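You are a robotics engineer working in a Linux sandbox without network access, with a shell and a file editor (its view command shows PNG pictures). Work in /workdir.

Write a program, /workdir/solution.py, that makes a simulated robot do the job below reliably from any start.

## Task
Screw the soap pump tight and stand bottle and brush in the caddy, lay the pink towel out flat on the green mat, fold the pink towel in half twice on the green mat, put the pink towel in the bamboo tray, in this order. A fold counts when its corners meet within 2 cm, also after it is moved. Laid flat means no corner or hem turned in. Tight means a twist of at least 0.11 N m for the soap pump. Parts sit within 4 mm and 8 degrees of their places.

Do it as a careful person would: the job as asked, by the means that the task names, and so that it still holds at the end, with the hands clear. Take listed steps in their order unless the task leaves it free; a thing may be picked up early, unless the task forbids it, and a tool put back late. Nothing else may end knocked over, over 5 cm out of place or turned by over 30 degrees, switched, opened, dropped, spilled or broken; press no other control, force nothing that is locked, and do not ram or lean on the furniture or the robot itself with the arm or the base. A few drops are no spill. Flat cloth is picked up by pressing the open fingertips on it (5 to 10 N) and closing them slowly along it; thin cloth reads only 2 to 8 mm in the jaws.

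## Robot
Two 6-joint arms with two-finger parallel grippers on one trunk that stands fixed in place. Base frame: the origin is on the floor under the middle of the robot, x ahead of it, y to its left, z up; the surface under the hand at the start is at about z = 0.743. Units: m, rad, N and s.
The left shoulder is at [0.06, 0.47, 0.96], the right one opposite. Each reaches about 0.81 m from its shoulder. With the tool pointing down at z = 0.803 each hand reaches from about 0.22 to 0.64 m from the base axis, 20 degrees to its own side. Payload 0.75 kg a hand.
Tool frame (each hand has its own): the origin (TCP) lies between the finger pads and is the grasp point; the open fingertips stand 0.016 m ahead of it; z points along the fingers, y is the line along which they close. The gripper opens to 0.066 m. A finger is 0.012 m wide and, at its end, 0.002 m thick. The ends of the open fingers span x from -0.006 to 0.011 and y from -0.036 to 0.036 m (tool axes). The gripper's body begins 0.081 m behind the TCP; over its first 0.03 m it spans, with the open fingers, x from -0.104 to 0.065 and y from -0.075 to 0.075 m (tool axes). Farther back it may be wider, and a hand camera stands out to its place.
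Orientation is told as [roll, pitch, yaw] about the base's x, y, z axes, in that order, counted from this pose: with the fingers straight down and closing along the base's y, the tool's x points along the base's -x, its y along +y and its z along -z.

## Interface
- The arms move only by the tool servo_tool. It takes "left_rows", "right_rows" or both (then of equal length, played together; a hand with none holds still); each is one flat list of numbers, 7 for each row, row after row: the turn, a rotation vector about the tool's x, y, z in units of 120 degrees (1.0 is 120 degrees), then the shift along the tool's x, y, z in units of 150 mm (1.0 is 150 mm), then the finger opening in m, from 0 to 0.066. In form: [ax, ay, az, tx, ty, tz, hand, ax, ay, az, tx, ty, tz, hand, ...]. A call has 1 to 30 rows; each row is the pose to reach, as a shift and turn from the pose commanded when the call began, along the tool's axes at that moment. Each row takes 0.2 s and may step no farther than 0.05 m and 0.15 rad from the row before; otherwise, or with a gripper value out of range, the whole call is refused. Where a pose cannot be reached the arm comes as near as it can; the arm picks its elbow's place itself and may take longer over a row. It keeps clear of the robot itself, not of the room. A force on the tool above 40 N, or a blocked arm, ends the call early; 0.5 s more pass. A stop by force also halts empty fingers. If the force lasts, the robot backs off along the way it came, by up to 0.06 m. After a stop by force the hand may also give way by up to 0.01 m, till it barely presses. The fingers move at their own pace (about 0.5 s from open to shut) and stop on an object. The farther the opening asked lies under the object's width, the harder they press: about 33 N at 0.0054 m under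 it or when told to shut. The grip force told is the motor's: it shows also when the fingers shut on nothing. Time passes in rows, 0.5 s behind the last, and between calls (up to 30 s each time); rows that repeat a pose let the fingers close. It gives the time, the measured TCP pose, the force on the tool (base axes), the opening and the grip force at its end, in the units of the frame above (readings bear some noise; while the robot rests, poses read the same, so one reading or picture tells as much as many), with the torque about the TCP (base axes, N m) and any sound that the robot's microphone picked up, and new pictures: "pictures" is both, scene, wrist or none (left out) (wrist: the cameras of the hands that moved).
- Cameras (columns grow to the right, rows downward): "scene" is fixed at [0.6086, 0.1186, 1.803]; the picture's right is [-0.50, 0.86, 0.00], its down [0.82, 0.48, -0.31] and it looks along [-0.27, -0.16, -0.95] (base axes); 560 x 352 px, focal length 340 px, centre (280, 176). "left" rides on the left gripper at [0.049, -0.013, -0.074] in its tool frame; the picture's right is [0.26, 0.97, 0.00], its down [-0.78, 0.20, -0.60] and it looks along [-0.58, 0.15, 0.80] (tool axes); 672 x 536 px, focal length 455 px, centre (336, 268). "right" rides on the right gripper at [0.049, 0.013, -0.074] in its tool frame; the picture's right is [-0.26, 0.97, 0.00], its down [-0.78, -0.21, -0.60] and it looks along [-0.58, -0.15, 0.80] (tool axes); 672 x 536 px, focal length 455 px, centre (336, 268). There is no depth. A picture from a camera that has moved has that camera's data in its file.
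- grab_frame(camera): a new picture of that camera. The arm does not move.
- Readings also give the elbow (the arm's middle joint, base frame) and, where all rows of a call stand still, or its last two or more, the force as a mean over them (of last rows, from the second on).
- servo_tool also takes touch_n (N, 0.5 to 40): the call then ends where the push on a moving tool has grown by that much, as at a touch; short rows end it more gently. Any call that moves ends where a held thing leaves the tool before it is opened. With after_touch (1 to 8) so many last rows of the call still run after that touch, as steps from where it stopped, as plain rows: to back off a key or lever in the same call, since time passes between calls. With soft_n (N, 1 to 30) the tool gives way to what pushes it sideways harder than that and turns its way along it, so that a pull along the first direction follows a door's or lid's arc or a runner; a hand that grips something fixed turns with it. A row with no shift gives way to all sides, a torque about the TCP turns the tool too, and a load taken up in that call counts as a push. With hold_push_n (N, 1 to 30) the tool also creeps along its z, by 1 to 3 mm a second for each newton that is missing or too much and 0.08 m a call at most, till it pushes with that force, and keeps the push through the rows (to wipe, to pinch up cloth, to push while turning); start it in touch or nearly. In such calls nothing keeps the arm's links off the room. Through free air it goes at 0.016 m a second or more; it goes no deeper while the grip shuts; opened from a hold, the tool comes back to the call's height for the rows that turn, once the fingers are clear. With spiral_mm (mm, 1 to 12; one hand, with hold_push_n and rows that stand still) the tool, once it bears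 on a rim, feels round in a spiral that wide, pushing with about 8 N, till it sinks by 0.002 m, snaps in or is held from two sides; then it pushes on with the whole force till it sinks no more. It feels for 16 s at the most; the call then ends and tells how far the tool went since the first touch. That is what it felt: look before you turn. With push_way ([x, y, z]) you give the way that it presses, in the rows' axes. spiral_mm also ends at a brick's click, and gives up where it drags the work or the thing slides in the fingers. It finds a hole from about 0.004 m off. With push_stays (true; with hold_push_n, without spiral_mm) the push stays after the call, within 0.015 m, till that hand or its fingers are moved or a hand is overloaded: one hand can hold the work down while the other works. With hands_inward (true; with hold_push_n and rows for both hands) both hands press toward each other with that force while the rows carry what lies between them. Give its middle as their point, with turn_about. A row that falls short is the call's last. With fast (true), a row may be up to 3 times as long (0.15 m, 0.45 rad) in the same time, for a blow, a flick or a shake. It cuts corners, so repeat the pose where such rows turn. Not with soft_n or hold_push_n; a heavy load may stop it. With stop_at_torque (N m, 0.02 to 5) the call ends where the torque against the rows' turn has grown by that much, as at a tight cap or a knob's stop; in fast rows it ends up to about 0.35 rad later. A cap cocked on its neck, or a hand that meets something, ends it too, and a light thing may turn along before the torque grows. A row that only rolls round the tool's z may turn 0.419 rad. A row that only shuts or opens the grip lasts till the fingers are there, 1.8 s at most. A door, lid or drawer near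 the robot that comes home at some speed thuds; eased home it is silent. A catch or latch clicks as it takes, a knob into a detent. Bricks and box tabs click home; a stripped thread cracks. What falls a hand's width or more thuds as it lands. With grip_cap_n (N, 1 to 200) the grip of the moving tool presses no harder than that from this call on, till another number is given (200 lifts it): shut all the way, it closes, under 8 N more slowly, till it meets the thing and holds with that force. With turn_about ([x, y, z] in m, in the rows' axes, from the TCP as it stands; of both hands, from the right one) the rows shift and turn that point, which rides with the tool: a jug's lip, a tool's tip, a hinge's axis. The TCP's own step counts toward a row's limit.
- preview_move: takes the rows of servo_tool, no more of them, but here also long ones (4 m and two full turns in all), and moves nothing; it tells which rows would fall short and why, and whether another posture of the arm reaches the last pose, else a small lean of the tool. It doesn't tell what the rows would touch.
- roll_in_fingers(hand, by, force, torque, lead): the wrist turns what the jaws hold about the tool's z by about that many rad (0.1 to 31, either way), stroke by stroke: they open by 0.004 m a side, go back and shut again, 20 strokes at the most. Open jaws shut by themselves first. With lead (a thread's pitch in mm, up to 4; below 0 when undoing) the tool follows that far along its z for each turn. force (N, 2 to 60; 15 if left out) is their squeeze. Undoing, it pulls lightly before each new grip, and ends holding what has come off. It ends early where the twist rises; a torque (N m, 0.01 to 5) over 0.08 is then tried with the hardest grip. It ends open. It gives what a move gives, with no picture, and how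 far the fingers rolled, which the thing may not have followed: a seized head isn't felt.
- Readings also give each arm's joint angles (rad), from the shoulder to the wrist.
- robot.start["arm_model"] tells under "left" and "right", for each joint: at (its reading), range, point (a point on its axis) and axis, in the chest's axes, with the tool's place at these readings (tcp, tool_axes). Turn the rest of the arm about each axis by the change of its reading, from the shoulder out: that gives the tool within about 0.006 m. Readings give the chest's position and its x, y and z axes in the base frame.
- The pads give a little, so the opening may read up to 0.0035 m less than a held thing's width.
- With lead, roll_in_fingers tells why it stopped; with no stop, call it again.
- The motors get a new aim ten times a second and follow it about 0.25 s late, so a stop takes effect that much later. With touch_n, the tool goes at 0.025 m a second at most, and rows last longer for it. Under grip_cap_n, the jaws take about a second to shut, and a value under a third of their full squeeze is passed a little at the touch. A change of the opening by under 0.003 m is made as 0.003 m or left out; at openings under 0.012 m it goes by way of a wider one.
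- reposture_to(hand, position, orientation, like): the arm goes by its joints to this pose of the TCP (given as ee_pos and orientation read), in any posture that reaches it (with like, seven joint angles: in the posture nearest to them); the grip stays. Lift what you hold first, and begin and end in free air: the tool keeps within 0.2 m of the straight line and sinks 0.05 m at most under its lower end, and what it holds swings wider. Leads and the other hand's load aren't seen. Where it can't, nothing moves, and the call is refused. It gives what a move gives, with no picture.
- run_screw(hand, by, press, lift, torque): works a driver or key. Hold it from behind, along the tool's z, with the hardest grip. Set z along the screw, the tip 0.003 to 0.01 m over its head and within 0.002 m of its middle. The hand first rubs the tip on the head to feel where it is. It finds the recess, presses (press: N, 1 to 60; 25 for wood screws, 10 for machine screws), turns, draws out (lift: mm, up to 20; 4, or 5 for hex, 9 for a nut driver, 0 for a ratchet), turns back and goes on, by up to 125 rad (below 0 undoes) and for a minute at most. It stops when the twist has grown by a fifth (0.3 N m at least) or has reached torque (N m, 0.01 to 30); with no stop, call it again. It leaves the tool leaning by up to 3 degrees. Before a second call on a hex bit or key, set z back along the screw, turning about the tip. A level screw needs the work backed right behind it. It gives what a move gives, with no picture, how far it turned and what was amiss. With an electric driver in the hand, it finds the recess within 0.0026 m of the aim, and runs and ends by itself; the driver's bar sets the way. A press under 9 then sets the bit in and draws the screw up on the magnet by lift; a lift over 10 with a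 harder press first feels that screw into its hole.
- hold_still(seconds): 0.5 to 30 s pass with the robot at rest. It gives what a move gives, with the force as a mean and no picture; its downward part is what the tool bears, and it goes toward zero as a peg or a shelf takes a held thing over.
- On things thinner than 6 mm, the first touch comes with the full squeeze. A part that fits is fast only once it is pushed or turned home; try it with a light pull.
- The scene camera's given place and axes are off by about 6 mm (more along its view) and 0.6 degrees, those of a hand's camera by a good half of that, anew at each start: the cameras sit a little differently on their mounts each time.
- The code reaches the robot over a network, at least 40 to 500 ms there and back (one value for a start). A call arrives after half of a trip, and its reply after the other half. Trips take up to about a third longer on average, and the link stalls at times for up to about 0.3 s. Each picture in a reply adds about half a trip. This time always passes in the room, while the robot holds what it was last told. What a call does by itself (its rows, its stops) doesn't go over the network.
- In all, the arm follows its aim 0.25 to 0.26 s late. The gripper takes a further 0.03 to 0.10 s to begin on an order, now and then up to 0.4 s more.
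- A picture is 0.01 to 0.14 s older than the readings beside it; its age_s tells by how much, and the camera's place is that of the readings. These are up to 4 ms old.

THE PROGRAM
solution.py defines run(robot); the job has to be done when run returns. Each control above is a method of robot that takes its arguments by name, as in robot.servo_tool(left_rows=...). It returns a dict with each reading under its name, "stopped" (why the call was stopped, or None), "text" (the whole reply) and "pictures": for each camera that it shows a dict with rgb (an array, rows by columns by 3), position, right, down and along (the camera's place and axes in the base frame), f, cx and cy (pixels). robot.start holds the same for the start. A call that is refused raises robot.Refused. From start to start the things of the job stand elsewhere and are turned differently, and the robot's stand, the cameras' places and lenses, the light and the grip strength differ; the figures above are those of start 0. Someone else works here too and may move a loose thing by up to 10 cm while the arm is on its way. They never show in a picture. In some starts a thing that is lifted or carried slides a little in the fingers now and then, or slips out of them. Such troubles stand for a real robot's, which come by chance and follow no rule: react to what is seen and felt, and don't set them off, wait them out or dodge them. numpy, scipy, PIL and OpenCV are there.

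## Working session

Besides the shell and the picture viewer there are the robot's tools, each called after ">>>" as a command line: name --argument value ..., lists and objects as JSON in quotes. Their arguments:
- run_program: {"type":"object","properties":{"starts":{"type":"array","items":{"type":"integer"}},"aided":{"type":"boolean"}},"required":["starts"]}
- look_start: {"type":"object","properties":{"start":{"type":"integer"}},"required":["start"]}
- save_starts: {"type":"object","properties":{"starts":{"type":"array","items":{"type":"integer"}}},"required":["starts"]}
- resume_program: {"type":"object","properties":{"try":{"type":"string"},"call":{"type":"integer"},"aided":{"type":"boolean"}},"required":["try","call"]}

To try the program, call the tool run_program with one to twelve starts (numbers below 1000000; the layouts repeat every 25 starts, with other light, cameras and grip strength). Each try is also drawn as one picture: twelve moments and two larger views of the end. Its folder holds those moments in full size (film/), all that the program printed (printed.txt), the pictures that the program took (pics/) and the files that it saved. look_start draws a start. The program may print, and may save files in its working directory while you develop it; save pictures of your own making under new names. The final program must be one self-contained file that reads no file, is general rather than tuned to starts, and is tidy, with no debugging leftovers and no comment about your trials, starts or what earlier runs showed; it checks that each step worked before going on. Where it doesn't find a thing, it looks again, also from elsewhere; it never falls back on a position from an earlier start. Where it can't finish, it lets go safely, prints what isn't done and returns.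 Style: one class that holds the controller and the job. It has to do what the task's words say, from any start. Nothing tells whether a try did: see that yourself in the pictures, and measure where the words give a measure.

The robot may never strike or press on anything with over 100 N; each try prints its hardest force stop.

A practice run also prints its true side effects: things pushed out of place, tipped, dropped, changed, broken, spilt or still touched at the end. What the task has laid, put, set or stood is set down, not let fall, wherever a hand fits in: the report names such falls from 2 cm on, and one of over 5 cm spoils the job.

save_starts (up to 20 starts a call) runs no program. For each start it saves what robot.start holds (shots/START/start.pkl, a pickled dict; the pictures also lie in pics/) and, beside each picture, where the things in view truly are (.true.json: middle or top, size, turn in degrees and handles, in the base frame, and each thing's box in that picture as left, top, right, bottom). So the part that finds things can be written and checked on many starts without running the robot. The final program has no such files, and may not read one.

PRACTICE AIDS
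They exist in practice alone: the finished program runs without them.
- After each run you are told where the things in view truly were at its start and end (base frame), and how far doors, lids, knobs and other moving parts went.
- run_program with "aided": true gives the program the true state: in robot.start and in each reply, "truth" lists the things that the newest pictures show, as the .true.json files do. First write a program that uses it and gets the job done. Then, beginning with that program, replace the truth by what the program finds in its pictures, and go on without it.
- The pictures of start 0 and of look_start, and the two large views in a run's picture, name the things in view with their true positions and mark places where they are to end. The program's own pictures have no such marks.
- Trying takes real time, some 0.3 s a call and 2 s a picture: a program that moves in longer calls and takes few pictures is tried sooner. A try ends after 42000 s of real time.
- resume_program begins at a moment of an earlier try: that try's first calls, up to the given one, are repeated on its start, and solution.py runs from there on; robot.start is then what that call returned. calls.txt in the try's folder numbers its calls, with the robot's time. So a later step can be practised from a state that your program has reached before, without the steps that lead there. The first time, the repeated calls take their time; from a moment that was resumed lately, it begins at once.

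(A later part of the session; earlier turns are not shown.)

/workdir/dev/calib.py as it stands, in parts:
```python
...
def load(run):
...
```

```bash
cd /workdir; cat dev/src/j_motion.py; cat dev/devbase.py; cat dev/exp/cal.py; cat dev/build.sh
```

```text
class Job:
    """The controller of both arms, and the steps of the job."""

    def __init__(self, robot):
        self.robot = robot
        self.reading = robot.start
        self.arm = {hand: self.describe_arm(hand) for hand in HANDS}
        self.white = {}
        self.scene_error = np.zeros(6)
        self.mat = None

    def describe_arm(self, hand):
        start, side = self.robot.start, SIDE[hand]
        links = arm_links(start["arm_model"][hand], np.array(start["chest position"]))
        joints = np.delete(start[hand + "_joint angles"], 2)
        right, along = unit(np.array([0.2558 * side, 0.9667, 0])), unit(np.array([-0.577, 0.1526 * side, 0.8024]))
        picture = start["pictures"][hand]
        camera = SimpleNamespace(position=np.array([0.0485, -0.013 * side, -0.074]),
                                 axes=np.c_[right, np.cross(along, right), along], f=picture["f"],
                                 centre=np.array([picture["cx"], picture["cy"]]) - 0.5)
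        return SimpleNamespace(links=links, camera=camera, offset=np.zeros(6), goal=joints, command=joints,
                               way=np.zeros(6), bias=np.zeros((2, 6)), opening=start[hand + "_grip_width"])

    # ------------------------------------------------------------ where the arms are

    def read_joints(self, hand):
        """Joint angles as the motors tell them, refined by the more finely resolved pose reading."""
        rough = np.delete(self.reading[hand + "_joint angles"], 2)
        axes = Rotation.from_euler("xyz", self.reading[hand + "_orientation"]).as_matrix() @ DOWNWARD
        fine = inverse(self.arm[hand].links, np.array(self.reading[hand + "_ee_pos"]), axes, rough, -0.1)
        return fine if fine is not None and np.abs(fine - rough).max() < 0.006 else rough

    def joints(self, hand):
        return self.read_joints(hand) + self.arm[hand].offset

    def pose(self, hand):
        return forward(self.arm[hand].links, self.joints(hand))

    def goal(self, hand):
        return forward(self.arm[hand].links, self.arm[hand].goal)

    def width(self, hand):
        return self.reading[hand + "_grip_width"]

    def solve(self, hand, position, axes, near=None, margin=0.11):
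        arm = self.arm[hand]
        return inverse(arm.links, position, axes, arm.goal if near is None else near, margin)

    # ------------------------------------------------------------ moving

    def line(self, hand, position, axes=None, step=0.035, start=None):
        """Joint angles along a straight line to a pose."""
        joints = self.arm[hand].goal if start is None else start
        origin, first = forward(self.arm[hand].links, joints)
        swing = np.zeros(3) if axes is None else turn_of(axes @ first.T)
        count = 1 + int(max(norm(position - origin) / step, norm(swing) / (3.5 * step)))
        path = []
        for share in np.arange(1, count + 1) / count:
            joints = self.solve(hand, origin + share * (position - origin), turn(share * swing) @ first, joints, 0.06)
            if joints is None:
                raise Failure(f"the {hand} hand cannot reach {np.round(position, 3)}")
            path.append(joints)
        return path

    def arc(self, hand, joints, step=0.04, start=None):
        """Joint angles along a straight line in joint space."""
        first = self.arm[hand].goal if start is None else start
        poses = [forward(self.arm[hand].links, first + share * (joints - first)) for share in np.linspace(0, 1, 9)]
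        pace = max(max(norm(b[0] - a[0]) / step, norm(turn_of(b[1] @ a[1].T)) / (3.4 * step))
                   for a, b in zip(poses, poses[1:]))
        count = 1 + int(max(8 * pace, np.abs(joints - first).max() / 0.25))
        return list(first + np.arange(1, count + 1)[:, None] / count * (joints - first))

    def commands(self, hand, path):
        """The joint commands that make the sagging, sticking joints follow a path."""
        arm = self.arm[hand]
        previous, way, result = self.joints(hand), arm.way, []
        for joints in path:
            way = np.clip(way + (joints - previous) / 0.004, -1, 1)
            sag, band = sag_and_friction(arm.links, joints)
            bias = arm.bias[0] * (1 - way) / 2 + arm.bias[1] * (1 + way) / 2
            result.append(np.clip(joints - arm.offset - sag + way * band - bias,
                                  arm.links.limits[:, 0] + 0.01, arm.links.limits[:, 1] - 0.01))
            previous = joints
        arm.way = way
        return result

    def follow(self, paths, openings=None, free=True, **options):
        """Plays joint paths of one or both hands together. Returns why the robot stopped, if it did."""
        count = max(len(path) for path in paths.values())
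        tracks = {}
        for hand, path in paths.items():
            arm = self.arm[hand]
            path = list(path) + [path[-1]] * (count - len(path))
            wanted = np.broadcast_to((openings or {}).get(hand, arm.opening), count)
            tracks[hand] = np.c_[[arm.command] + self.commands(hand, path), np.r_[wanted[0], wanted]]
            arm.goal, arm.opening = path[-1], float(wanted[-1])
        stopped = self.play(tracks, **options)
        for hand in paths:
            arm = self.arm[hand]
            if stopped or "hold_push_n" in options or "soft_n" in options:
                arm.goal = self.joints(hand)
            elif free:
                error = np.clip(self.joints(hand) - arm.goal, -0.03, 0.03) * (np.abs(arm.way) == 1)
                arm.bias = np.clip(arm.bias + error * np.where([arm.way < 0, arm.way > 0], 1.0, 0.4), -0.05, 0.05)
        return stopped

    def play(self, tracks, **options):
        """Sends tracks of joint commands and openings, split into steps and calls that the robot accepts."""
        pieces = 1
        for hand, track in tracks.items():
            poses = [forward(self.arm[hand].links, row[:6]) for row in track]
            pieces = np.maximum(pieces, [1 + int(max(norm(b[0] - a[0]) / 0.048, norm(turn_of(b[1] @ a[1].T)) / 0.145))
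                                         for a, b in zip(poses, poses[1:])])
        times = np.concatenate([k + np.arange(1, n + 1) / n for k, n in enumerate(pieces)])
        for first in range(0, len(times), 30):
            sent, rows = {}, {}
            for hand, track in tracks.items():
                arm = self.arm[hand]
                sent[hand] = np.array([np.interp(times[first:first + 30], np.arange(len(track)), column)
                                       for column in track.T]).T
                origin, frame = forward(arm.links, arm.command)
                rows[hand + "_rows"] = []
                for row in sent[hand]:
                    position, axes = forward(arm.links, row[:6])
                    rows[hand + "_rows"] += np.r_[turn_of(frame.T @ axes) / np.radians(120),
                                                  (position - origin) @ frame / 0.15, np.clip(row[6], 0, OPEN)].tolist()
            self.reading = self.robot.servo_tool(**rows, **options)
            stopped = self.reading["stopped"] or ("out of reach" if "out of reach" in self.reading["text"] else None)
            for hand in tracks:
                self.track_command(hand, sent[hand][:, :6], stopped, options)
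            if stopped:
                return stopped
        return None

    def track_command(self, hand, sent, stopped, options):
        """Works out what the arm is now commanded to, also where a call ended early or gave way."""
        arm = self.arm[hand]
        yielded = "hold_push_n" in options or "soft_n" in options
        if not stopped and not yielded:
            arm.command = sent[-1]
            return
        joints = self.read_joints(hand)
        neutral = joints - sag_and_friction(arm.links, joints)[0]
        command = sent[-1]
        if stopped:
            track = np.vstack([arm.command, sent])
            dense = np.vstack([np.linspace(a, b, 20) for a, b in zip(track, track[1:])])
            command = dense[np.argmin(norm((dense - neutral) * [1, 1, 1, 0.3, 0.3, 0.3]))]
        if yielded:
            position, axes = forward(arm.links, neutral)
            position = position + axes[:, 2] * (0.009 + options.get("hold_push_n", 0) / 1400)
            estimate = inverse(arm.links, position, forward(arm.links, command)[1], command, -0.1)
            command = neutral if estimate is None else estimate
        arm.command, arm.way, arm.bias = command, np.zeros(6), arm.bias - arm.bias.mean(0)

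    def resync(self, hand):
        """In free air, makes the arm's command exactly what the controller takes it to be."""
        arm = self.arm[hand]
        position, axes = forward(arm.links, arm.command)
        try:
            self.reading = self.robot.reposture_to(
                hand=hand, position=position.tolist(), like=np.insert(arm.command, 2, 0).tolist(),
                orientation=Rotation.from_matrix(axes @ DOWNWARD).as_euler("xyz").tolist())
        except self.robot.Refused:
            return
        arm.bias = arm.bias - arm.bias.mean(0)

    def move(self, hand, position, axes=None, opening=None, step=0.035, **options):
        return self.follow({hand: self.line(hand, position, axes, step)},
                           None if opening is None else {hand: opening}, **options)

    def settle(self, hand, sideways=0.001, upright=0.003, tries=6):
        """Nudges the command until the tool really stands at its goal."""
        for _ in range(tries):
            error = self.pose(hand)[0] - self.goal(hand)[0]
            if norm(error[:2]) < sideways and abs(error[2]) < upright:
                return
            self.follow({hand: [self.arm[hand].goal]})

    def set_fingers(self, hand, opening, rows=3, **options):
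        """Moves the fingers and leaves the arm's command as it is."""
        arm = self.arm[hand]
        arm.opening = opening
        self.play({hand: np.tile(np.r_[arm.command, opening], (rows + 1, 1))}, **options)
        return self.width(hand)

    def park(self, *hands):
        self.follow({hand: self.arc(hand, PARK_POSTURE) for hand in hands})

    # ------------------------------------------------------------ cameras

    def hand_view(self, hand, joints):
        camera = self.arm[hand].camera
        position, axes = forward(self.arm[hand].links, joints)
        return SimpleNamespace(position=position + axes @ camera.position, axes=axes @ camera.axes,
                               f=camera.f, centre=camera.centre, name=hand)

    def look(self, name):
        """A new picture with its camera's corrected place."""
        reply = self.robot.grab_frame(camera=name)
        self.reading = {**self.reading, **reply}
        picture = reply["pictures"][name]
        if name == "scene":
            view = SimpleNamespace(position=np.array(picture["position"]), f=picture["f"], name=name,
                                   axes=np.c_[picture["right"], picture["down"], picture["along"]],
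                                   centre=np.array([picture["cx"], picture["cy"]]) - 0.5)
            view = shifted(view, self.scene_error)
        else:
            view = self.hand_view(name, self.joints(name))
            view.opening = self.width(name)
        view.rgb = picture["rgb"]
        return view

    def calibrate(self):
        """Finds the mat, the cameras' true places and the joints' zero errors from the mat's edges."""
        for hand in HANDS:
            self.resync(hand)
        self.follow({hand: self.line(hand, at_height(self.goal(hand)[0], 1.05)) for hand in HANDS},
                    dict.fromkeys(HANDS, OPEN))
        shots = {hand: [] for hand in HANDS}
        for posture in SURVEY_POSTURES:
            self.follow({hand: self.arc(hand, posture) + [posture] for hand in HANDS})
            for hand in HANDS:
                rgb = self.look(hand).rgb
                shots[hand].append((self.read_joints(hand), rgb, *mat_border(rgb, 5)))
        self.park(*HANDS)
        scene = self.look("scene")
        border, table = mat_border(scene.rgb, 3)
        if len(border) < 30:
            raise Failure("the green mat is not in view")
        self.white["scene"] = np.median(table / table[:, 1:2], 0)
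        for hand in HANDS:
            table = np.vstack([shot[3] for shot in shots[hand]])
            self.white[hand] = np.median(table / table[:, 1:2], 0)
            mean = np.mean([shot[1][..., 1] for shot in shots[hand]], 0, dtype=np.float32)
            self.arm[hand].camera = fit_mount(self.arm[hand].camera, cv2.GaussianBlur(mean, (0, 0), 1))
        self.fit_arms(shots, scene, border)

    def fit_arms(self, shots, scene, border):
        flat = on_plane(scene, border, MAT_Z)[:, :2]
        middle, size, angle = cv2.minAreaRect(flat.astype(np.float32))
        first = np.r_[middle, wrap(np.radians(angle) + (size[0] > size[1]) * np.pi / 2, np.pi)]
        cameras = {hand: self.arm[hand].camera for hand in HANDS}
        spread = np.r_[[0.05] * 3, [0.008] * 3, [0.01] * 3,
                       ([0.02, 0.008, 0.008, 0.03, 0.03, 0.04] + [0.0003] * 3 + [0.002] * 3) * 2]

        def misfit(x):
            mat = first + x[:3]
            parts = [x / spread * 3, border_misfit(shifted(scene, x[3:9]), border, mat)]
            for hand, own in zip(HANDS, x[9:].reshape(2, 12)):
                self.arm[hand].camera = shifted(cameras[hand], own[6:])
                parts += [border_misfit(self.hand_view(hand, joints + own[:6]), pixels[::2], mat)
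                          for joints, _, pixels, _ in shots[hand]]
            return np.concatenate(parts)

        def robust(x, scale):
            values = misfit(x)
            seen = values[len(x):]
            return np.r_[values[:len(x)], np.sign(seen) * scale * np.sqrt(np.log1p((seen / scale) ** 2))]

        x = np.zeros(len(spread))
        for scale in (20, 5, 1.5):
            x = least_squares(robust, x, args=(scale,), x_scale=spread, max_nfev=12).x
        if np.median(np.abs(misfit(x))) > 1.5:
            raise Failure("the cameras do not agree on where the mat is")
        self.mat, self.scene_error = first + x[:3], x[3:9]
        for hand, own in zip(HANDS, x[9:].reshape(2, 12)):
            self.arm[hand].offset = own[:6]
            self.arm[hand].goal = self.arm[hand].goal + own[:6]

# ======================= development only =======================
import pickle, time, os, sys
np.set_printoptions(precision=4,suppress=True,linewidth=170)
def mm(v): return np.round(np.asarray(v)*1000,1)
class Dev(Job):
    def __init__(self,robot):
        self.resumed='arm_model' not in robot.start
        self.t0=time.time(); self.lags=[]; self.views=[]; self.verbose=False
        if self.resumed:
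            s0=pickle.load(open('/workdir/shots/0/start.pkl','rb')); real=robot.start
            robot.start={**s0,**real,'pictures':s0['pictures'],'arm_model':s0['arm_model']}
        super().__init__(robot)
        self.key='%.4f_%.4f_%.1f'%(robot.start['left_ee_pos'][0],robot.start['right_ee_pos'][1],robot.start['pictures'].get('scene',{}).get('f',0))
        self.truths={t['name']:t for t in robot.start.get('truth',[])}
    def say(self,*a): print('[%5.1f r%4.0f]'%(self.reading['time_s'],time.time()-self.t0),*a,flush=True)
    def truth(self,name,cam='scene'):
        if cam: self.look(cam)
        return self.truths.get(name)
    def look(self,name):
        v=super().look(name)
        for t in self.reading.get('truth',[]): self.truths[t['name']]=t
        d={k:w for k,w in vars(v).items() if k!='rgb'}; d['t']=self.reading['time_s']; d['truth']=self.reading.get('truth'); d['n']=len(self.views)
        d['pose']={h:self.pose(h) for h in HANDS}; d['white']=self.white.get(name); d['mat']=self.mat; d['width']={h:self.width(h) for h in HANDS}
        os.makedirs('v',exist_ok=True); cv2.imwrite('v/%03d_%s.png'%(d['n'],name),v.rgb[...,::-1]); self.views.append(d); v.n=d['n']
        pickle.dump(self.views,open('views.pkl','wb')); return v
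    def follow(self,paths,openings=None,free=True,**o):
        before={h:self.read_joints(h) for h in paths}
        s=super().follow(paths,openings,free,**o)
        for h in paths:
            a=self.arm[h]
            if not s and not o and free: self.lags.append((h,before[h],self.read_joints(h),a.command.copy(),a.way.copy(),np.array(paths[h][-2] if len(paths[h])>1 else before[h])-paths[h][-1]))
            if self.verbose or s: self.say(h,len(paths[h]),'at',mm(self.pose(h)[0]),'err',mm(self.pose(h)[0]-forward(a.links,paths[h][-1])[0]),'F',self.reading[h+'_contact_force'],'w',mm(self.width(h)),(s or '')[:90])
        return s
    def state(self,name):
        pickle.dump({k:v for k,v in vars(self).items() if k not in('robot','reading','t0','views','lags','resumed')},open(name+'.pkl','wb')); self.say('state',name)
    def restore(self,path): vars(self).update(pickle.load(open('/workdir/runs/'+path+'.pkl','rb')))
    def quick(self):
        f='/workdir/dev/cal/'+self.key+'.pkl'
        if os.path.exists(f):
            c=pickle.load(open(f,'rb')); self.mat,self.scene_error,self.white=c[:3]
            for h in HANDS:
                self.resync(h); self.arm[h].offset,self.arm[h].camera=c[3][h]; self.arm[h].goal=self.arm[h].goal+self.arm[h].offset
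            self.follow({h:self.line(h,at_height(self.goal(h)[0],1.05)) for h in HANDS}); self.park(*HANDS)
        else:
            self.calibrate()
            pickle.dump((self.mat,self.scene_error,self.white,{h:(self.arm[h].offset,self.arm[h].camera) for h in HANDS}),open('cal_'+self.key+'.pkl','wb'))
        self.say('mat',self.mat,'scene',mm(self.scene_error),*[(mm(self.arm[h].offset),mm(self.arm[h].camera.position)) for h in HANDS])
    def done(self): pickle.dump(self.lags,open('lags.pkl','wb'))
def run(robot):
    j=Dev(robot); j.quick(); print(j.truth('green mat'))
    j.verbose=True; rng=np.random.default_rng(1)
    for h in HANDS:
        for k in range(3):
            p=np.array([rng.uniform(.28,.5),SIDE[h]*rng.uniform(0,.2),.9]); R=tool_axes(rng.uniform(-1,1))
            j.follow({h:j.arc(h,j.solve(h,p,R))}); j.settle(h); j.move(h,p-[0,0,.1]); j.settle(h); j.move(h,p+[.003,-.002,-.1]); j.settle(h)
            j.move(h,p-[0,0,.13]); j.move(h,p-[0,0,.16],step=.005,touch_n=7); j.move(h,p)
        j.park(h)
    j.done()
#!/bin/bash
# build.sh [experiment]  -> solution.py
cd /workdir/dev
for f in /workdir/runs/*/cal_*.pkl; do [ -f "$f" ] && cp -n "$f" cal/$(basename $f | sed 's/^cal_//'); done
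cat src/[a-y]_*.py > lib.py
if [ -n "$1" ]; then cat lib.py devbase.py exp/$1.py > ../solution.py; else cat lib.py src/z_run.py > ../solution.py; fi
python3 -m py_compile ../solution.py && echo built $1 $(date)
```

>>> run_program --starts '[0,1,2,3,4,5]' --aided true

```text
start 0: the program crashed; ended at 60 s after 34 calls; force stops 0; side effects: none; picture: runs/008_start0/film.png
truly, at the start (base frame, m): stone caddy middle [0.323, 0.336, 0.757], turned -95.0 degrees; soap bottle middle [0.481, 0.389, 0.794], turned 145.0 degrees; nail brush middle [0.439, 0.316, 0.773], turned -94.0 degrees; soap pump middle [0.336, 0.429, 0.753], turned 58.0 degrees; pink towel middle [0.608, -0.288, 0.766], its own corners [[0.627, -0.371, 0.743], [0.671, -0.278, 0.743], [0.59, -0.146, 0.743], [0.65, -0.344, 0.805]], 20% lying open; green mat top [0.38, -0.005, 0.743], turned -90.0 degrees; towel tray top [0.37, -0.395, 0.746], turned -90.0 degrees; bamboo tray middle [0.37, -0.395, 0.751], turned -90.0 degrees
truly, at the end (base frame, m): stone caddy middle [0.323, 0.336, 0.757], turned -95.0 degrees; soap bottle middle [0.481, 0.389, 0.794], turned 145.0 degrees; nail brush middle [0.439, 0.316, 0.773], turned -94.0 degrees; soap pump middle [0.336, 0.429, 0.753], turned 58.0 degrees; pink towel middle [0.608, -0.288, 0.766], its own corners [[0.627, -0.371, 0.743], [0.671, -0.278, 0.743], [0.59, -0.146, 0.743], [0.65, -0.344, 0.805]], 20% lying open; green mat top [0.38, -0.005, 0.743], turned -90.0 degrees; towel tray top [0.37, -0.395, 0.746], turned -90.0 degrees; bamboo tray middle [0.37, -0.395, 0.751], turned -90.0 degrees
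[ 37.9 r 122] mat [ 0.3758 -0.0059  0.0008] scene [-4.1  1.4 -2.   2.9  5.6 -2.8] (array([-14.3,  -8.7,   4. ,  42.4,  22. ,  15.5]), array([ 47. , -12.4, -75. ])) (array([ -9. , -10.4,   8.6,  19.4,  21.5,  11.2]), array([ 48.2,  14.5, -76. ]))
{'name': 'green mat', 'top': [0.38, -0.005, 0.743], 'size': [0.52, 0.37], 'yaw': -90.0}
[ 44.0 r 138] left 15 at [396.  192.  901.2] err [3.4 1.9 1.2] F [-8.6, 7.2, 0.8] w 66.0 
[ 45.2 r 141] left 1 at [392.4 189.3 898. ] err [-0.2 -0.8 -2. ] F [5.8, -4.2, 2.8] w 66.0 
[ 46.7 r 146] left 3 at [390.8 190.5 800.8] err [-1.8  0.4  0.8] F [2.8, -1.7, 3.8] w 66.0 
[ 47.9 r 149] left 1 at [390.8 190.3 797.8] err [-1.8  0.2 -2.2] F [-8.5, 6.8, 1.7] w 66.0 
[ 49.0 r 152] left 1 at [391.4 189.  800.4] err [-1.2 -1.1  0.4] F [-7.4, 6.1, -0.8] w 66.0 
[ 50.1 r 155] left 1 at [395.2 188.6 800.4] err [ 2.6 -1.5  0.4] F [6.7, -5.5, -0.6] w 66.0 
[ 51.3 r 159] left 1 at [394.5 189.2 800.4] err [ 1.9 -0.9  0.4] F [5.6, -4.1, -5.1] w 66.0 
[ 52.5 r 163] left 1 at [394.1 189.4 801.8] err [ 1.5 -0.7  1.8] F [8.1, -6.7, -5.7] w 66.0 
[ 53.7 r 165] left 1 at [390.4 191.8 798.6] err [-2.2  1.7 -1.4] F [8.3, -7.2, -1.8] w 66.0 
[ 54.9 r 168] left 1 at [395.  188.6 798.6] err [-0.6  0.5 -1.4] F [-8.0, 7.4, 0.6] w 66.0 
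[ 56.1 r 171] left 1 at [394.2 188.9 770.8] err [ 1.6 -1.2  0.8] F [3.1, -2.1, 3.7] w 66.0 
[ 58.1 r 176] left 7 at [392.5 189.6 761.5] err [-0.1 -0.5 21.5] F [-1.2, 1.5, 0.2] w 66.0 stopped in row 5 (left hand): the force on the tool changed by as much as was asked; the c
[ 60.0 r 182] left 4 at [394.4 190.  898.8] err [ 1.8 -0.1 -1.2] F [-1.9, 1.0, -5.7] w 66.0 
Traceback (most recent call last):
  File "solution.py", line 605, in run
    j.follow({h:j.arc(h,j.solve(h,p,R))}); j.settle(h); j.move(h,p-[0,0,.1]); j.settle(h); j.move(h,p+[.003,-.002,-.1]); j.settle(h)
                ~~~~~^^^^^^^^^^^^^^^^^^
  File "solution.py", line 347, in arc
    poses = [forward(self.arm[hand].links, first + share * (joints - first)) for share in np.linspace(0, 1, 9)]
                                                            ~~~~~~~^~~~~~~
TypeError: unsupported operand type(s) for -: 'NoneType' and 'float'

start 1: the program crashed; ended at 48 s after 35 calls; force stops 0; side effects: none; picture: runs/008_start1/film.png
truly, at the start (base frame, m): stone caddy middle [0.296, 0.326, 0.757], turned -91.0 degrees; soap bottle middle [0.643, 0.304, 0.794], turned 84.0 degrees; nail brush middle [0.384, 0.435, 0.773], turned -124.0 degrees; soap pump middle [0.527, 0.312, 0.753], turned -164.0 degrees; pink towel middle [0.669, -0.269, 0.766], its own corners [[0.662, -0.347, 0.743], [0.741, -0.283, 0.743], [0.706, -0.124, 0.743], [0.702, -0.325, 0.813]], 20% lying open; green mat top [0.38, -0.005, 0.743], turned -90.0 degrees; towel tray top [0.37, -0.395, 0.746], turned -90.0 degrees; bamboo tray middle [0.37, -0.395, 0.751], turned -90.0 degrees
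truly, at the end (base frame, m): stone caddy middle [0.296, 0.326, 0.757], turned -91.0 degrees; soap bottle middle [0.643, 0.304, 0.794], turned 84.0 degrees; nail brush middle [0.384, 0.435, 0.773], turned -124.0 degrees; soap pump middle [0.527, 0.312, 0.753], turned -164.0 degrees; pink towel middle [0.669, -0.269, 0.766], its own corners [[0.662, -0.347, 0.743], [0.741, -0.283, 0.743], [0.706, -0.124, 0.743], [0.702, -0.325, 0.813]], 20% lying open; green mat top [0.38, -0.005, 0.743], turned -90.0 degrees; towel tray top [0.37, -0.395, 0.746], turned -90.0 degrees; bamboo tray middle [0.37, -0.395, 0.751], turned -90.0 degrees
[ 30.0 r  98] mat [ 0.3787 -0.0032  0.0053] scene [ 1.9 -1.6  3.5 -3.4 -0.9  5.2] (array([-11.9,  -5.7,   4.2,  13.3,  12.2, -52.5]), array([ 42.4, -11.2, -70.5])) (array([ -0.6,  -2.2,  -3.3,  17.9,   4.8, -57.2]), array([ 46.4,  14.6, -71.6]))
{'name': 'green mat', 'top': [0.38, -0.005, 0.743], 'size': [0.52, 0.37], 'yaw': -90.0}
[ 34.8 r 111] left 15 at [393.8 189.7 903.5] err [ 1.2 -0.4  3.5] F [-8.2, 8.0, 0.6] w 66.0 
[ 35.5 r 113] left 1 at [393.1 188.  900.5] err [ 0.5 -2.1  0.5] F [0.7, -1.2, 4.9] w 66.0 
[ 36.5 r 116] left 1 at [391.5 190.3 897.9] err [-1.1  0.2 -2.1] F [3.8, -3.4, 3.0] w 66.0 
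[ 37.2 r 119] left 1 at [391.6 190.8 897.8] err [-1.   0.7 -2.2] F [4.1, -4.8, -0.9] w 66.0 
[ 38.0 r 121] left 1 at [391.9 191.1 899. ] err [-0.7  1.1 -1. ] F [2.3, -3.4, -4.3] w 66.0 
[ 39.0 r 124] left 1 at [392.7 190.5 899.4] err [ 0.1  0.4 -0.6] F [1.3, -1.6, -5.3] w 66.0 
[ 40.4 r 128] left 3 at [392.7 190.9 801.5] err [0.1 0.8 1.5] F [2.3, -1.7, 4.2] w 66.0 
[ 41.1 r 130] left 1 at [393.3 190.  796.8] err [-2.3  1.9 -3.2] F [-9.3, 7.3, 1.7] w 66.0 
[ 42.0 r 133] left 1 at [396.3 187.3 800.1] err [ 0.6 -0.8  0.1] F [-4.7, 4.7, -4.3] w 66.0 
[ 42.8 r 135] left 1 at [397.9 185.7 802.1] err [ 2.3 -2.4  2.1] F [9.9, -8.6, -3.2] w 66.0 
[ 43.7 r 138] left 1 at [396.2 188.1 800.9] err [0.6 0.  0.9] F [3.0, -2.4, -1.4] w 66.0 
[ 44.5 r 140] left 1 at [393.5 190.5 770.5] err [0.9 0.4 0.5] F [2.5, -1.5, 3.8] w 66.0 
[ 46.0 r 144] left 7 at [392.9 190.4 760.2] err [ 0.3  0.3 20.2] F [-1.4, 2.5, 0.0] w 66.0 stopped in row 4 (left hand): the force on the tool changed by as much as was asked; the c
[ 47.5 r 148] left 4 at [393.  189.2 899.9] err [ 0.4 -0.9 -0.1] F [0.1, 0.7, -7.3] w 66.0 
Traceback (most recent call last):
  File "solution.py", line 605, in run
    j.follow({h:j.arc(h,j.solve(h,p,R))}); j.settle(h); j.move(h,p-[0,0,.1]); j.settle(h); j.move(h,p+[.003,-.002,-.1]); j.settle(h)
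                ~~~~~^^^^^^^^^^^^^^^^^^
  File "solution.py", line 347, in arc
    poses = [forward(self.arm[hand].links, first + share * (joints - first)) for share in np.linspace(0, 1, 9)]
                                                            ~~~~~~~^~~~~~~
TypeError: unsupported operand type(s) for -: 'NoneType' and 'float'

start 2: the program crashed; ended at 57 s after 35 calls; force stops 0; side effects: none; picture: runs/008_start2/film.png
truly, at the start (base frame, m): stone caddy middle [0.318, 0.327, 0.757], turned -92.0 degrees; soap bottle middle [0.471, 0.311, 0.794], turned -99.0 degrees; nail brush middle [0.373, 0.416, 0.773], turned 129.0 degrees; soap pump middle [0.564, 0.314, 0.753], turned -39.0 degrees; pink towel middle [0.623, -0.268, 0.765], its own corners [[0.632, -0.345, 0.743], [0.689, -0.262, 0.743], [0.626, -0.123, 0.743], [0.663, -0.326, 0.806]], 21% lying open; green mat top [0.38, -0.005, 0.743], turned -90.0 degrees; towel tray top [0.37, -0.395, 0.746], turned -90.0 degrees; bamboo tray middle [0.37, -0.395, 0.751], turned -90.0 degrees
truly, at the end (base frame, m): stone caddy middle [0.318, 0.327, 0.757], turned -92.0 degrees; soap bottle middle [0.471, 0.311, 0.794], turned -99.0 degrees; nail brush middle [0.373, 0.416, 0.773], turned 129.0 degrees; soap pump middle [0.564, 0.314, 0.753], turned -39.0 degrees; pink towel middle [0.623, -0.268, 0.765], its own corners [[0.632, -0.345, 0.743], [0.689, -0.262, 0.743], [0.626, -0.123, 0.743], [0.663, -0.326, 0.806]], 21% lying open; green mat top [0.38, -0.005, 0.743], turned -90.0 degrees; towel tray top [0.37, -0.395, 0.746], turned -90.0 degrees; bamboo tray middle [0.37, -0.395, 0.751], turned -90.0 degrees
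[ 36.3 r 121] mat [ 0.3841 -0.0026  0.0112] scene [ 1.8 -2.6  2.  -5.5 -2.8  5.9] (array([-25.2,  -2.9,  -1.1,  38. ,  10.8, -58.5]), array([ 44.6, -13.8, -71.4])) (array([ -4.6,  -2. ,   1.1,  27.6, -43.4, -42.7]), array([ 54. ,  12.7, -78.1]))
{'name': 'green mat', 'top': [0.38, -0.005, 0.743], 'size': [0.52, 0.37], 'yaw': -90.0}
[ 41.9 r 135] left 15 at [395.8 191.3 899.9] err [ 3.2  1.2 -0.1] F [-7.2, 6.4, 0.8] w 66.1 
[ 42.9 r 137] left 1 at [393.6 187.3 899.2] err [ 1.  -2.8 -0.8] F [7.3, -6.2, 1.1] w 66.1 
[ 44.0 r 143] left 1 at [393.7 187.6 901.4] err [ 1.1 -2.5  1.4] F [7.2, -6.9, -3.8] w 66.1 
[ 45.0 r 146] left 1 at [392.6 190.  901.7] err [-0.  -0.1  1.7] F [8.1, -7.1, -2.6] w 66.1 
[ 46.7 r 150] left 3 at [391.  191.9 799.6] err [-1.6  1.8 -0.4] F [0.8, -0.9, 3.2] w 66.1 
[ 47.7 r 153] left 1 at [391.4 191.2 797.1] err [-1.2  1.1 -2.9] F [-8.2, 6.6, 1.8] w 66.1 
[ 48.7 r 156] left 1 at [392.1 191.2 797. ] err [-0.5  1.1 -3. ] F [1.4, -2.1, -4.7] w 66.1 
[ 49.9 r 160] left 1 at [393.4 189.8 801.5] err [ 0.8 -0.3  1.5] F [1.3, -0.4, -7.2] w 66.1 
[ 51.0 r 163] left 1 at [394.5 189.5 799.5] err [-1.1  1.4 -0.5] F [-6.6, 6.0, 2.5] w 66.1 
[ 52.0 r 166] left 1 at [396.6 187.4 798.8] err [ 1.  -0.7 -1.2] F [-6.9, 7.7, 1.0] w 66.1 
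[ 53.1 r 169] left 1 at [394.8 188.5 799.2] err [-0.8  0.4 -0.8] F [1.1, 0.1, -4.2] w 66.1 
[ 54.2 r 172] left 1 at [391.9 190.6 772.2] err [-0.7  0.5  2.2] F [1.7, -1.0, 4.5] w 66.1 
[ 55.6 r 176] left 7 at [388.3 193.  760.8] err [-4.3  2.9 20.8] F [-0.5, 1.1, -3.4] w 66.1 stopped in row 3 (left hand): the force on the tool changed by as much as was asked; the c
[ 57.3 r 181] left 4 at [394.7 188.8 902.8] err [ 2.1 -1.3  2.8] F [0.8, -0.6, -6.2] w 66.1 
Traceback (most recent call last):
  File "solution.py", line 605, in run
    j.follow({h:j.arc(h,j.solve(h,p,R))}); j.settle(h); j.move(h,p-[0,0,.1]); j.settle(h); j.move(h,p+[.003,-.002,-.1]); j.settle(h)
                ~~~~~^^^^^^^^^^^^^^^^^^
  File "solution.py", line 347, in arc
    poses = [forward(self.arm[hand].links, first + share * (joints - first)) for share in np.linspace(0, 1, 9)]
                                                            ~~~~~~~^~~~~~~
TypeError: unsupported operand type(s) for -: 'NoneType' and 'float'

start 3: the program crashed; ended at 45 s after 33 calls; force stops 0; side effects: none; picture: runs/008_start3/film.png
truly, at the start (base frame, m): stone caddy middle [0.351, 0.332, 0.757], turned -110.0 degrees; soap bottle middle [0.636, 0.335, 0.794], turned -66.0 degrees; nail brush middle [0.465, 0.317, 0.773], turned 95.0 degrees; soap pump middle [0.538, 0.422, 0.753], turned -82.0 degrees; pink towel middle [0.644, -0.282, 0.765], its own corners [[0.685, -0.366, 0.743], [0.707, -0.257, 0.743], [0.628, -0.142, 0.743], [0.687, -0.354, 0.796]], 21% lying open; green mat top [0.43, -0.005, 0.743], turned -90.0 degrees; towel tray top [0.42, -0.395, 0.746], turned -90.0 degrees; bamboo tray middle [0.42, -0.395, 0.751], turned -90.0 degrees
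truly, at the end (base frame, m): stone caddy middle [0.351, 0.332, 0.757], turned -110.0 degrees; soap bottle middle [0.636, 0.335, 0.794], turned -66.0 degrees; nail brush middle [0.465, 0.317, 0.773], turned 95.0 degrees; soap pump middle [0.538, 0.422, 0.753], turned -82.0 degrees; pink towel middle [0.644, -0.282, 0.765], its own corners [[0.685, -0.366, 0.743], [0.707, -0.257, 0.743], [0.628, -0.142, 0.743], [0.687, -0.354, 0.796]], 21% lying open; green mat top [0.43, -0.005, 0.743], turned -90.0 degrees; towel tray top [0.42, -0.395, 0.746], turned -90.0 degrees; bamboo tray middle [0.42, -0.395, 0.751], turned -90.0 degrees
[ 29.5 r 104] mat [ 0.4278 -0.0035 -0.0007] scene [-0.1 -1.6 -0.7 -3.8 -0.3 -1.5] (array([  7.3,  -5. ,   7. , -31. ,   7.8, -33.6]), array([ 47.9, -13.6, -72.6])) (array([ -7.4,  -5.4,   2.4,  30.2,   4.1, -12.7]), array([ 45.1,  13.3, -70.5]))
{'name': 'green mat', 'top': [0.43, -0.005, 0.743], 'size': [0.52, 0.37], 'yaw': -90.0}
[ 34.0 r 116] left 15 at [393.6 190.7 898.4] err [ 1.   0.6 -1.6] F [-8.3, 6.8, 0.7] w 66.0 
[ 34.8 r 119] left 1 at [393.  188.8 900.5] err [ 0.4 -1.3  0.5] F [-8.1, 7.0, -1.7] w 66.0 
[ 35.6 r 121] left 1 at [392.  189.5 899.7] err [-0.6 -0.6 -0.3] F [4.5, -3.3, 1.6] w 66.0 
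[ 36.8 r 125] left 3 at [391.6 190.2 798.2] err [-1.   0.1 -1.8] F [1.1, -2.4, 3.7] w 66.0 
[ 37.6 r 128] left 1 at [391.6 191.4 795.9] err [-1.   1.3 -4.1] F [6.1, -4.9, -4.6] w 66.0 
[ 38.4 r 130] left 1 at [392.6 190.6 799.9] err [ 0.   0.5 -0.1] F [3.6, -2.2, -6.4] w 66.0 
[ 39.2 r 132] left 1 at [395.  187.2 800.4] err [-0.6 -0.9  0.4] F [-8.1, 6.1, 1.0] w 66.0 
[ 40.0 r 135] left 1 at [395.1 187.2 800.3] err [-0.5 -0.9  0.3] F [-7.9, 7.5, 0.9] w 66.0 
[ 40.8 r 137] left 1 at [395.4 188.  799.9] err [-0.2 -0.1 -0.1] F [-8.1, 5.5, 1.2] w 66.0 
[ 41.6 r 140] left 1 at [393.3 190.9 770. ] err [ 0.7  0.8 -0. ] F [1.2, -1.0, 3.9] w 66.0 
[ 43.1 r 144] left 7 at [392.7 191.4 759.8] err [ 0.   1.3 19.8] F [2.8, -2.1, 1.7] w 65.9 stopped in row 5 (left hand): the force on the tool changed by as much as was asked; the c
[ 44.7 r 149] left 5 at [395.7 189.6 898.9] err [ 3.1 -0.5 -1.1] F [0.7, 0.0, -5.7] w 66.0 
Traceback (most recent call last):
  File "solution.py", line 605, in run
    j.follow({h:j.arc(h,j.solve(h,p,R))}); j.settle(h); j.move(h,p-[0,0,.1]); j.settle(h); j.move(h,p+[.003,-.002,-.1]); j.settle(h)
                ~~~~~^^^^^^^^^^^^^^^^^^
  File "solution.py", line 347, in arc
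    poses = [forward(self.arm[hand].links, first + share * (joints - first)) for share in np.linspace(0, 1, 9)]
                                                            ~~~~~~~^~~~~~~
TypeError: unsupported operand type(s) for -: 'NoneType' and 'float'

start 4: the program crashed; ended at 43 s after 30 calls; force stops 0; side effects: none; picture: runs/008_start4/film.png
truly, at the start (base frame, m): stone caddy middle [0.452, 0.424, 0.757], turned -177.0 degrees; soap bottle middle [0.387, 0.31, 0.794], turned -93.0 degrees; nail brush middle [0.651, 0.266, 0.773], turned -64.0 degrees; soap pump middle [0.63, 0.415, 0.753], turned -33.0 degrees; pink towel middle [0.634, -0.274, 0.769], its own corners [[0.618, -0.348, 0.742], [0.701, -0.291, 0.743], [0.667, -0.14, 0.743], [0.673, -0.276, 0.807]], 18% lying open; green mat top [0.43, -0.005, 0.743], turned -90.0 degrees; towel tray top [0.42, -0.395, 0.746], turned -90.0 degrees; teal t-shirt middle [0.487, 0.72, 0.742], its own corners (two of the hem, then the upper outer ends) [[0.255, 0.553, 0.742], [0.255, 0.886, 0.742], [0.601, 0.972, 0.743], [0.601, 0.467, 0.743]], the middle of its top edge [0.689, 0.72, 0.742], 100% lying open; bamboo tray middle [0.42, -0.395, 0.751], turned -90.0 degrees
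truly, at the end (base frame, m): stone caddy middle [0.452, 0.424, 0.757], turned -177.0 degrees; soap bottle middle [0.387, 0.31, 0.794], turned -93.0 degrees; nail brush middle [0.651, 0.266, 0.773], turned -64.0 degrees; soap pump middle [0.63, 0.415, 0.753], turned -33.0 degrees; pink towel middle [0.634, -0.274, 0.769], its own corners [[0.618, -0.348, 0.742], [0.701, -0.291, 0.743], [0.667, -0.14, 0.743], [0.673, -0.276, 0.807]], 18% lying open; green mat top [0.43, -0.005, 0.743], turned -90.0 degrees; towel tray top [0.42, -0.395, 0.746], turned -90.0 degrees; bamboo tray middle [0.42, -0.395, 0.751], turned -90.0 degrees
[ 30.6 r 105] mat [ 0.4301 -0.0111 -0.0075] scene [-2.1 -2.   1.6 -3.8  3.7 -0. ] (array([ -9.4,  -3.5,  -0.6,  55.5, -18.5,  27. ]), array([ 50.8, -12.7, -78.3])) (array([  1. ,   5. ,  -8.6, -46.2,  45.5, -75.2]), array([ 45.2,  15.6, -75.6]))
{'name': 'green mat', 'top': [0.43, -0.005, 0.743], 'size': [0.52, 0.37], 'yaw': -90.0}
[ 35.1 r 117] left 15 at [392.7 188.1 901.7] err [ 0.1 -2.   1.7] F [-6.7, 6.0, 0.6] w 66.0 
[ 35.9 r 119] left 1 at [392.2 188.  898.2] err [-0.4 -2.1 -1.8] F [2.4, -2.8, 4.0] w 66.0 
[ 36.6 r 121] left 1 at [391.9 190.7 897.5] err [-0.7  0.7 -2.5] F [3.2, -4.0, -2.9] w 66.0 
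[ 37.8 r 124] left 3 at [392.5 191.1 802. ] err [-0.1  1.   2. ] F [1.5, -1.5, 3.7] w 66.0 
[ 38.5 r 126] left 1 at [394.9 189.3 797.5] err [-0.7  1.2 -2.5] F [-7.4, 5.3, 1.4] w 66.0 
[ 39.4 r 129] left 1 at [396.3 188.2 800.1] err [0.7 0.1 0.1] F [-2.2, 2.2, -1.5] w 66.0 
[ 40.2 r 131] left 1 at [394.1 189.3 772.5] err [ 1.5 -0.8  2.5] F [1.4, -1.3, 3.6] w 66.0 
[ 41.7 r 135] left 7 at [392.3 189.4 760.5] err [-0.3 -0.6 20.5] F [3.8, -2.4, 4.0] w 66.0 stopped in row 4 (left hand): the force on the tool changed by as much as was asked; the c
[ 43.1 r 141] left 4 at [393.9 188.9 900. ] err [ 1.3 -1.2  0. ] F [-0.2, 0.8, -5.1] w 66.0 
Traceback (most recent call last):
  File "solution.py", line 605, in run
    j.follow({h:j.arc(h,j.solve(h,p,R))}); j.settle(h); j.move(h,p-[0,0,.1]); j.settle(h); j.move(h,p+[.003,-.002,-.1]); j.settle(h)
                ~~~~~^^^^^^^^^^^^^^^^^^
  File "solution.py", line 347, in arc
    poses = [forward(self.arm[hand].links, first + share * (joints - first)) for share in np.linspace(0, 1, 9)]
                                                            ~~~~~~~^~~~~~~
TypeError: unsupported operand type(s) for -: 'NoneType' and 'float'

start 5: the program crashed; ended at 43 s after 31 calls; force stops 0; side effects: none; picture: runs/008_start5/film.png
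truly, at the start (base frame, m): stone caddy middle [0.284, 0.33, 0.757], turned -97.0 degrees; soap bottle middle [0.413, 0.376, 0.794], turned -164.0 degrees; nail brush middle [0.353, 0.48, 0.773], turned -92.0 degrees; soap pump middle [0.51, 0.29, 0.753], turned 64.0 degrees; pink towel middle [0.632, -0.25, 0.767], its own corners [[0.628, -0.329, 0.743], [0.698, -0.251, 0.743], [0.63, -0.104, 0.744], [0.694, -0.275, 0.799]], 20% lying open; green mat top [0.38, -0.005, 0.743], turned -90.0 degrees; towel tray top [0.37, -0.395, 0.746], turned -90.0 degrees; bamboo tray middle [0.37, -0.395, 0.751], turned -90.0 degrees
truly, at the end (base frame, m): stone caddy middle [0.284, 0.33, 0.757], turned -97.0 degrees; soap bottle middle [0.413, 0.376, 0.794], turned -164.0 degrees; pink towel middle [0.632, -0.25, 0.767], its own corners [[0.628, -0.329, 0.743], [0.698, -0.251, 0.743], [0.63, -0.104, 0.744], [0.694, -0.275, 0.799]], 20% lying open; green mat top [0.38, -0.005, 0.743], turned -90.0 degrees; towel tray top [0.37, -0.395, 0.746], turned -90.0 degrees; bamboo tray middle [0.37, -0.395, 0.751], turned -90.0 degrees
[ 29.7 r 101] mat [ 0.374  -0.004   0.0038] scene [-1.8  1.   3.9  4.3  2.1  5.7] (array([-32.8,  -8.1,   1.4,  70.1,  49. ,   2.3]), array([ 49.2, -15.3, -78.3])) (array([ -8.4,  -5. ,   2.8,  31.4,  21.2, -18.1]), array([ 51.1,  14.1, -76.3]))
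{'name': 'green mat', 'top': [0.38, -0.005, 0.743], 'size': [0.52, 0.37], 'yaw': -90.0}
[ 34.4 r 114] left 15 at [392.6 190.7 901. ] err [-0.   0.6  1. ] F [-7.9, 8.6, -0.2] w 66.0 
[ 35.6 r 117] left 3 at [394.1 186.9 801. ] err [ 1.5 -3.2  1. ] F [2.4, -0.2, 3.6] w 66.0 
[ 36.4 r 119] left 1 at [390.4 189.9 796. ] err [-2.2 -0.2 -4. ] F [9.1, -6.7, -2.6] w 66.0 
[ 37.2 r 122] left 1 at [391.4 190.8 799.4] err [-1.2  0.7 -0.6] F [2.2, -1.8, -6.1] w 66.0 
[ 38.0 r 124] left 1 at [392.5 190.9 800.3] err [-0.1  0.8  0.3] F [-2.5, 0.4, -5.6] w 66.0 
[ 38.8 r 126] left 1 at [396.1 189.8 799.8] err [ 0.5  1.7 -0.2] F [-8.8, 8.0, 2.5] w 66.0 
[ 39.6 r 128] left 1 at [396.2 187.7 800.2] err [ 0.6 -0.4  0.2] F [-8.2, 8.3, 1.9] w 66.0 
[ 40.4 r 130] left 1 at [392.3 189.9 769.7] err [-0.3 -0.2 -0.3] F [2.6, -1.2, 3.5] w 66.0 
[ 41.9 r 134] left 7 at [391.2 190.9 761.4] err [-1.4  0.8 21.4] F [-3.8, 3.1, -0.5] w 65.8 stopped in row 4 (left hand): the force on the tool changed by as much as was asked; the c
[ 43.4 r 140] left 4 at [394.7 189.3 896.3] err [ 2.1 -0.8 -3.7] F [-0.3, 0.7, -7.0] w 66.0 
Traceback (most recent call last):
  File "solution.py", line 605, in run
    j.follow({h:j.arc(h,j.solve(h,p,R))}); j.settle(h); j.move(h,p-[0,0,.1]); j.settle(h); j.move(h,p+[.003,-.002,-.1]); j.settle(h)
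                ~~~~~^^^^^^^^^^^^^^^^^^
  File "solution.py", line 347, in arc
    poses = [forward(self.arm[hand].links, first + share * (joints - first)) for share in np.linspace(0, 1, 9)]
                                                            ~~~~~~~^~~~~~~
TypeError: unsupported operand type(s) for -: 'NoneType' and 'float'
```

```bash
cd /workdir; python3 - <<'E'
import json,glob,numpy as np
for s in range(25):
    t=json.load(open(glob.glob(f'shots/{s}/pics/*scene.true.json')[0]))
    t=t if isinstance(t,list) else t.get('things',t)
    for o in t:
        if 'towel' in o['name'] and 'tray' not in o['name']:
            if s==0: print(o)
            print(s,o['centre'] if 'centre' in o else o.get('middle'),o['own_corners'])
E
ls runs/008_start0 runs/008_start0/v runs/004_start0 runs/004_start0/pics
```

```text
{'name': 'pink towel', 'centre': [0.608, -0.288, 0.766], 'corners': [[0.54, -0.378, 0.748], [0.693, -0.38, 0.755], [0.59, -0.146, 0.743], [0.558, -0.174, 0.75]], 'top_z': 0.813, 'own_corners': [[0.627, -0.371, 0.743], [0.671, -0.278, 0.743], [0.59, -0.146, 0.743], [0.65, -0.344, 0.805]], 'lies_open': 0.2, 'box': [122, 188, 206, 245]}
0 [0.608, -0.288, 0.766] [[0.627, -0.371, 0.743], [0.671, -0.278, 0.743], [0.59, -0.146, 0.743], [0.65, -0.344, 0.805]]
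1 [0.669, -0.269, 0.766] [[0.662, -0.347, 0.743], [0.741, -0.283, 0.743], [0.706, -0.124, 0.743], [0.702, -0.325, 0.813]]
2 [0.623, -0.268, 0.765] [[0.632, -0.345, 0.743], [0.689, -0.262, 0.743], [0.626, -0.123, 0.743], [0.663, -0.326, 0.806]]
3 [0.644, -0.282, 0.765] [[0.685, -0.366, 0.743], [0.707, -0.257, 0.743], [0.628, -0.142, 0.743], [0.687, -0.354, 0.796]]
4 [0.634, -0.274, 0.769] [[0.618, -0.348, 0.742], [0.701, -0.291, 0.743], [0.667, -0.14, 0.743], [0.673, -0.276, 0.807]]
5 [0.632, -0.25, 0.767] [[0.628, -0.329, 0.743], [0.698, -0.251, 0.743], [0.63, -0.104, 0.744], [0.694, -0.275, 0.799]]
6 [0.605, -0.322, 0.765] [[0.577, -0.397, 0.743], [0.674, -0.341, 0.743], [0.676, -0.194, 0.743], [0.582, -0.399, 0.8]]
7 [0.621, -0.244, 0.769] [[0.607, -0.316, 0.743], [0.688, -0.258, 0.743], [0.65, -0.104, 0.743], [0.645, -0.299, 0.805]]
8 [0.618, -0.275, 0.768] [[0.625, -0.35, 0.743], [0.683, -0.265, 0.743], [0.605, -0.134, 0.743], [0.667, -0.306, 0.811]]
9 [0.593, -0.274, 0.765] [[0.622, -0.346, 0.743], [0.662, -0.252, 0.743], [0.585, -0.125, 0.743], [0.643, -0.32, 0.799]]
10 [0.569, -0.306, 0.768] [[0.572, -0.383, 0.743], [0.639, -0.308, 0.743], [0.582, -0.166, 0.743], [0.482, -0.275, 0.816]]
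11 [0.642, -0.252, 0.767] [[0.628, -0.326, 0.743], [0.708, -0.266, 0.743], [0.676, -0.115, 0.743], [0.691, -0.308, 0.796]]
12 [0.681, -0.224, 0.767] [[0.696, -0.299, 0.743], [0.747, -0.215, 0.743], [0.68, -0.087, 0.743], [0.667, -0.284, 0.807]]
13 [0.607, -0.299, 0.767] [[0.617, -0.377, 0.743], [0.676, -0.296, 0.743], [0.622, -0.164, 0.743], [0.613, -0.357, 0.795]]
14 [0.629, -0.246, 0.768] [[0.637, -0.324, 0.743], [0.69, -0.237, 0.743], [0.624, -0.107, 0.744], [0.676, -0.242, 0.811]]
15 [0.634, -0.312, 0.767] [[0.642, -0.395, 0.743], [0.7, -0.311, 0.743], [0.638, -0.162, 0.743], [0.681, -0.355, 0.808]]
16 [0.633, -0.321, 0.767] [[0.627, -0.395, 0.743], [0.703, -0.323, 0.743], [0.656, -0.184, 0.743], [0.689, -0.375, 0.798]]
17 [0.683, -0.228, 0.766] [[0.681, -0.305, 0.743], [0.757, -0.234, 0.743], [0.709, -0.09, 0.743], [0.727, -0.267, 0.814]]
18 [0.667, -0.233, 0.768] [[0.649, -0.311, 0.743], [0.733, -0.25, 0.743], [0.711, -0.102, 0.743], [0.715, -0.249, 0.802]]
19 [0.655, -0.254, 0.768] [[0.643, -0.333, 0.743], [0.724, -0.269, 0.743], [0.697, -0.121, 0.743], [0.691, -0.294, 0.807]]
20 [0.57, -0.314, 0.768] [[0.571, -0.39, 0.743], [0.637, -0.315, 0.743], [0.592, -0.172, 0.743], [0.602, -0.286, 0.804]]
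21 [0.601, -0.303, 0.768] [[0.599, -0.38, 0.743], [0.673, -0.305, 0.743], [0.609, -0.157, 0.743], [0.649, -0.348, 0.814]]
22 [0.564, -0.245, 0.768] [[0.531, -0.343, 0.743], [0.627, -0.268, 0.743], [0.642, -0.131, 0.743], [0.533, -0.315, 0.799]]
23 [0.663, -0.271, 0.767] [[0.645, -0.342, 0.743], [0.729, -0.286, 0.743], [0.704, -0.138, 0.743], [0.686, -0.329, 0.802]]
24 [0.578, -0.33, 0.767] [[0.568, -0.404, 0.743], [0.65, -0.347, 0.743], [0.613, -0.194, 0.743], [0.468, -0.317, 0.75]]
runs/004_start0:
calls.txt
film
film.png
log.pkl
pics
printed.txt
solution.py

runs/004_start0/pics:
000_left.json
000_left.png
000_right.json
000_right.png
000_scene.json
000_scene.png
001_left.json
001_left.png
001_scene.json
001_scene.png
003_left.json
003_left.png
007_left.json
007_left.png
011_left.json
011_left.png
015_left.json
015_left.png
017_left.json
017_left.png
019_left.json
019_left.png
020_left.json
020_left.png
020_scene.json
020_scene.png
021_left.json
021_left.png
021_scene.json
021_scene.png
022_right.json
022_right.png
022_scene.json
022_scene.png

runs/008_start0:
cal_0.3222_-0.1169_339.5.pkl
calls.txt
film
film.png
pics
printed.txt
solution.py
v
views.pkl

runs/008_start0/v:
000_left.png
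001_right.png
002_left.png
003_right.png
004_left.png
005_right.png
006_left.png
007_right.png
008_left.png
009_right.png
010_scene.png
011_scene.png
```

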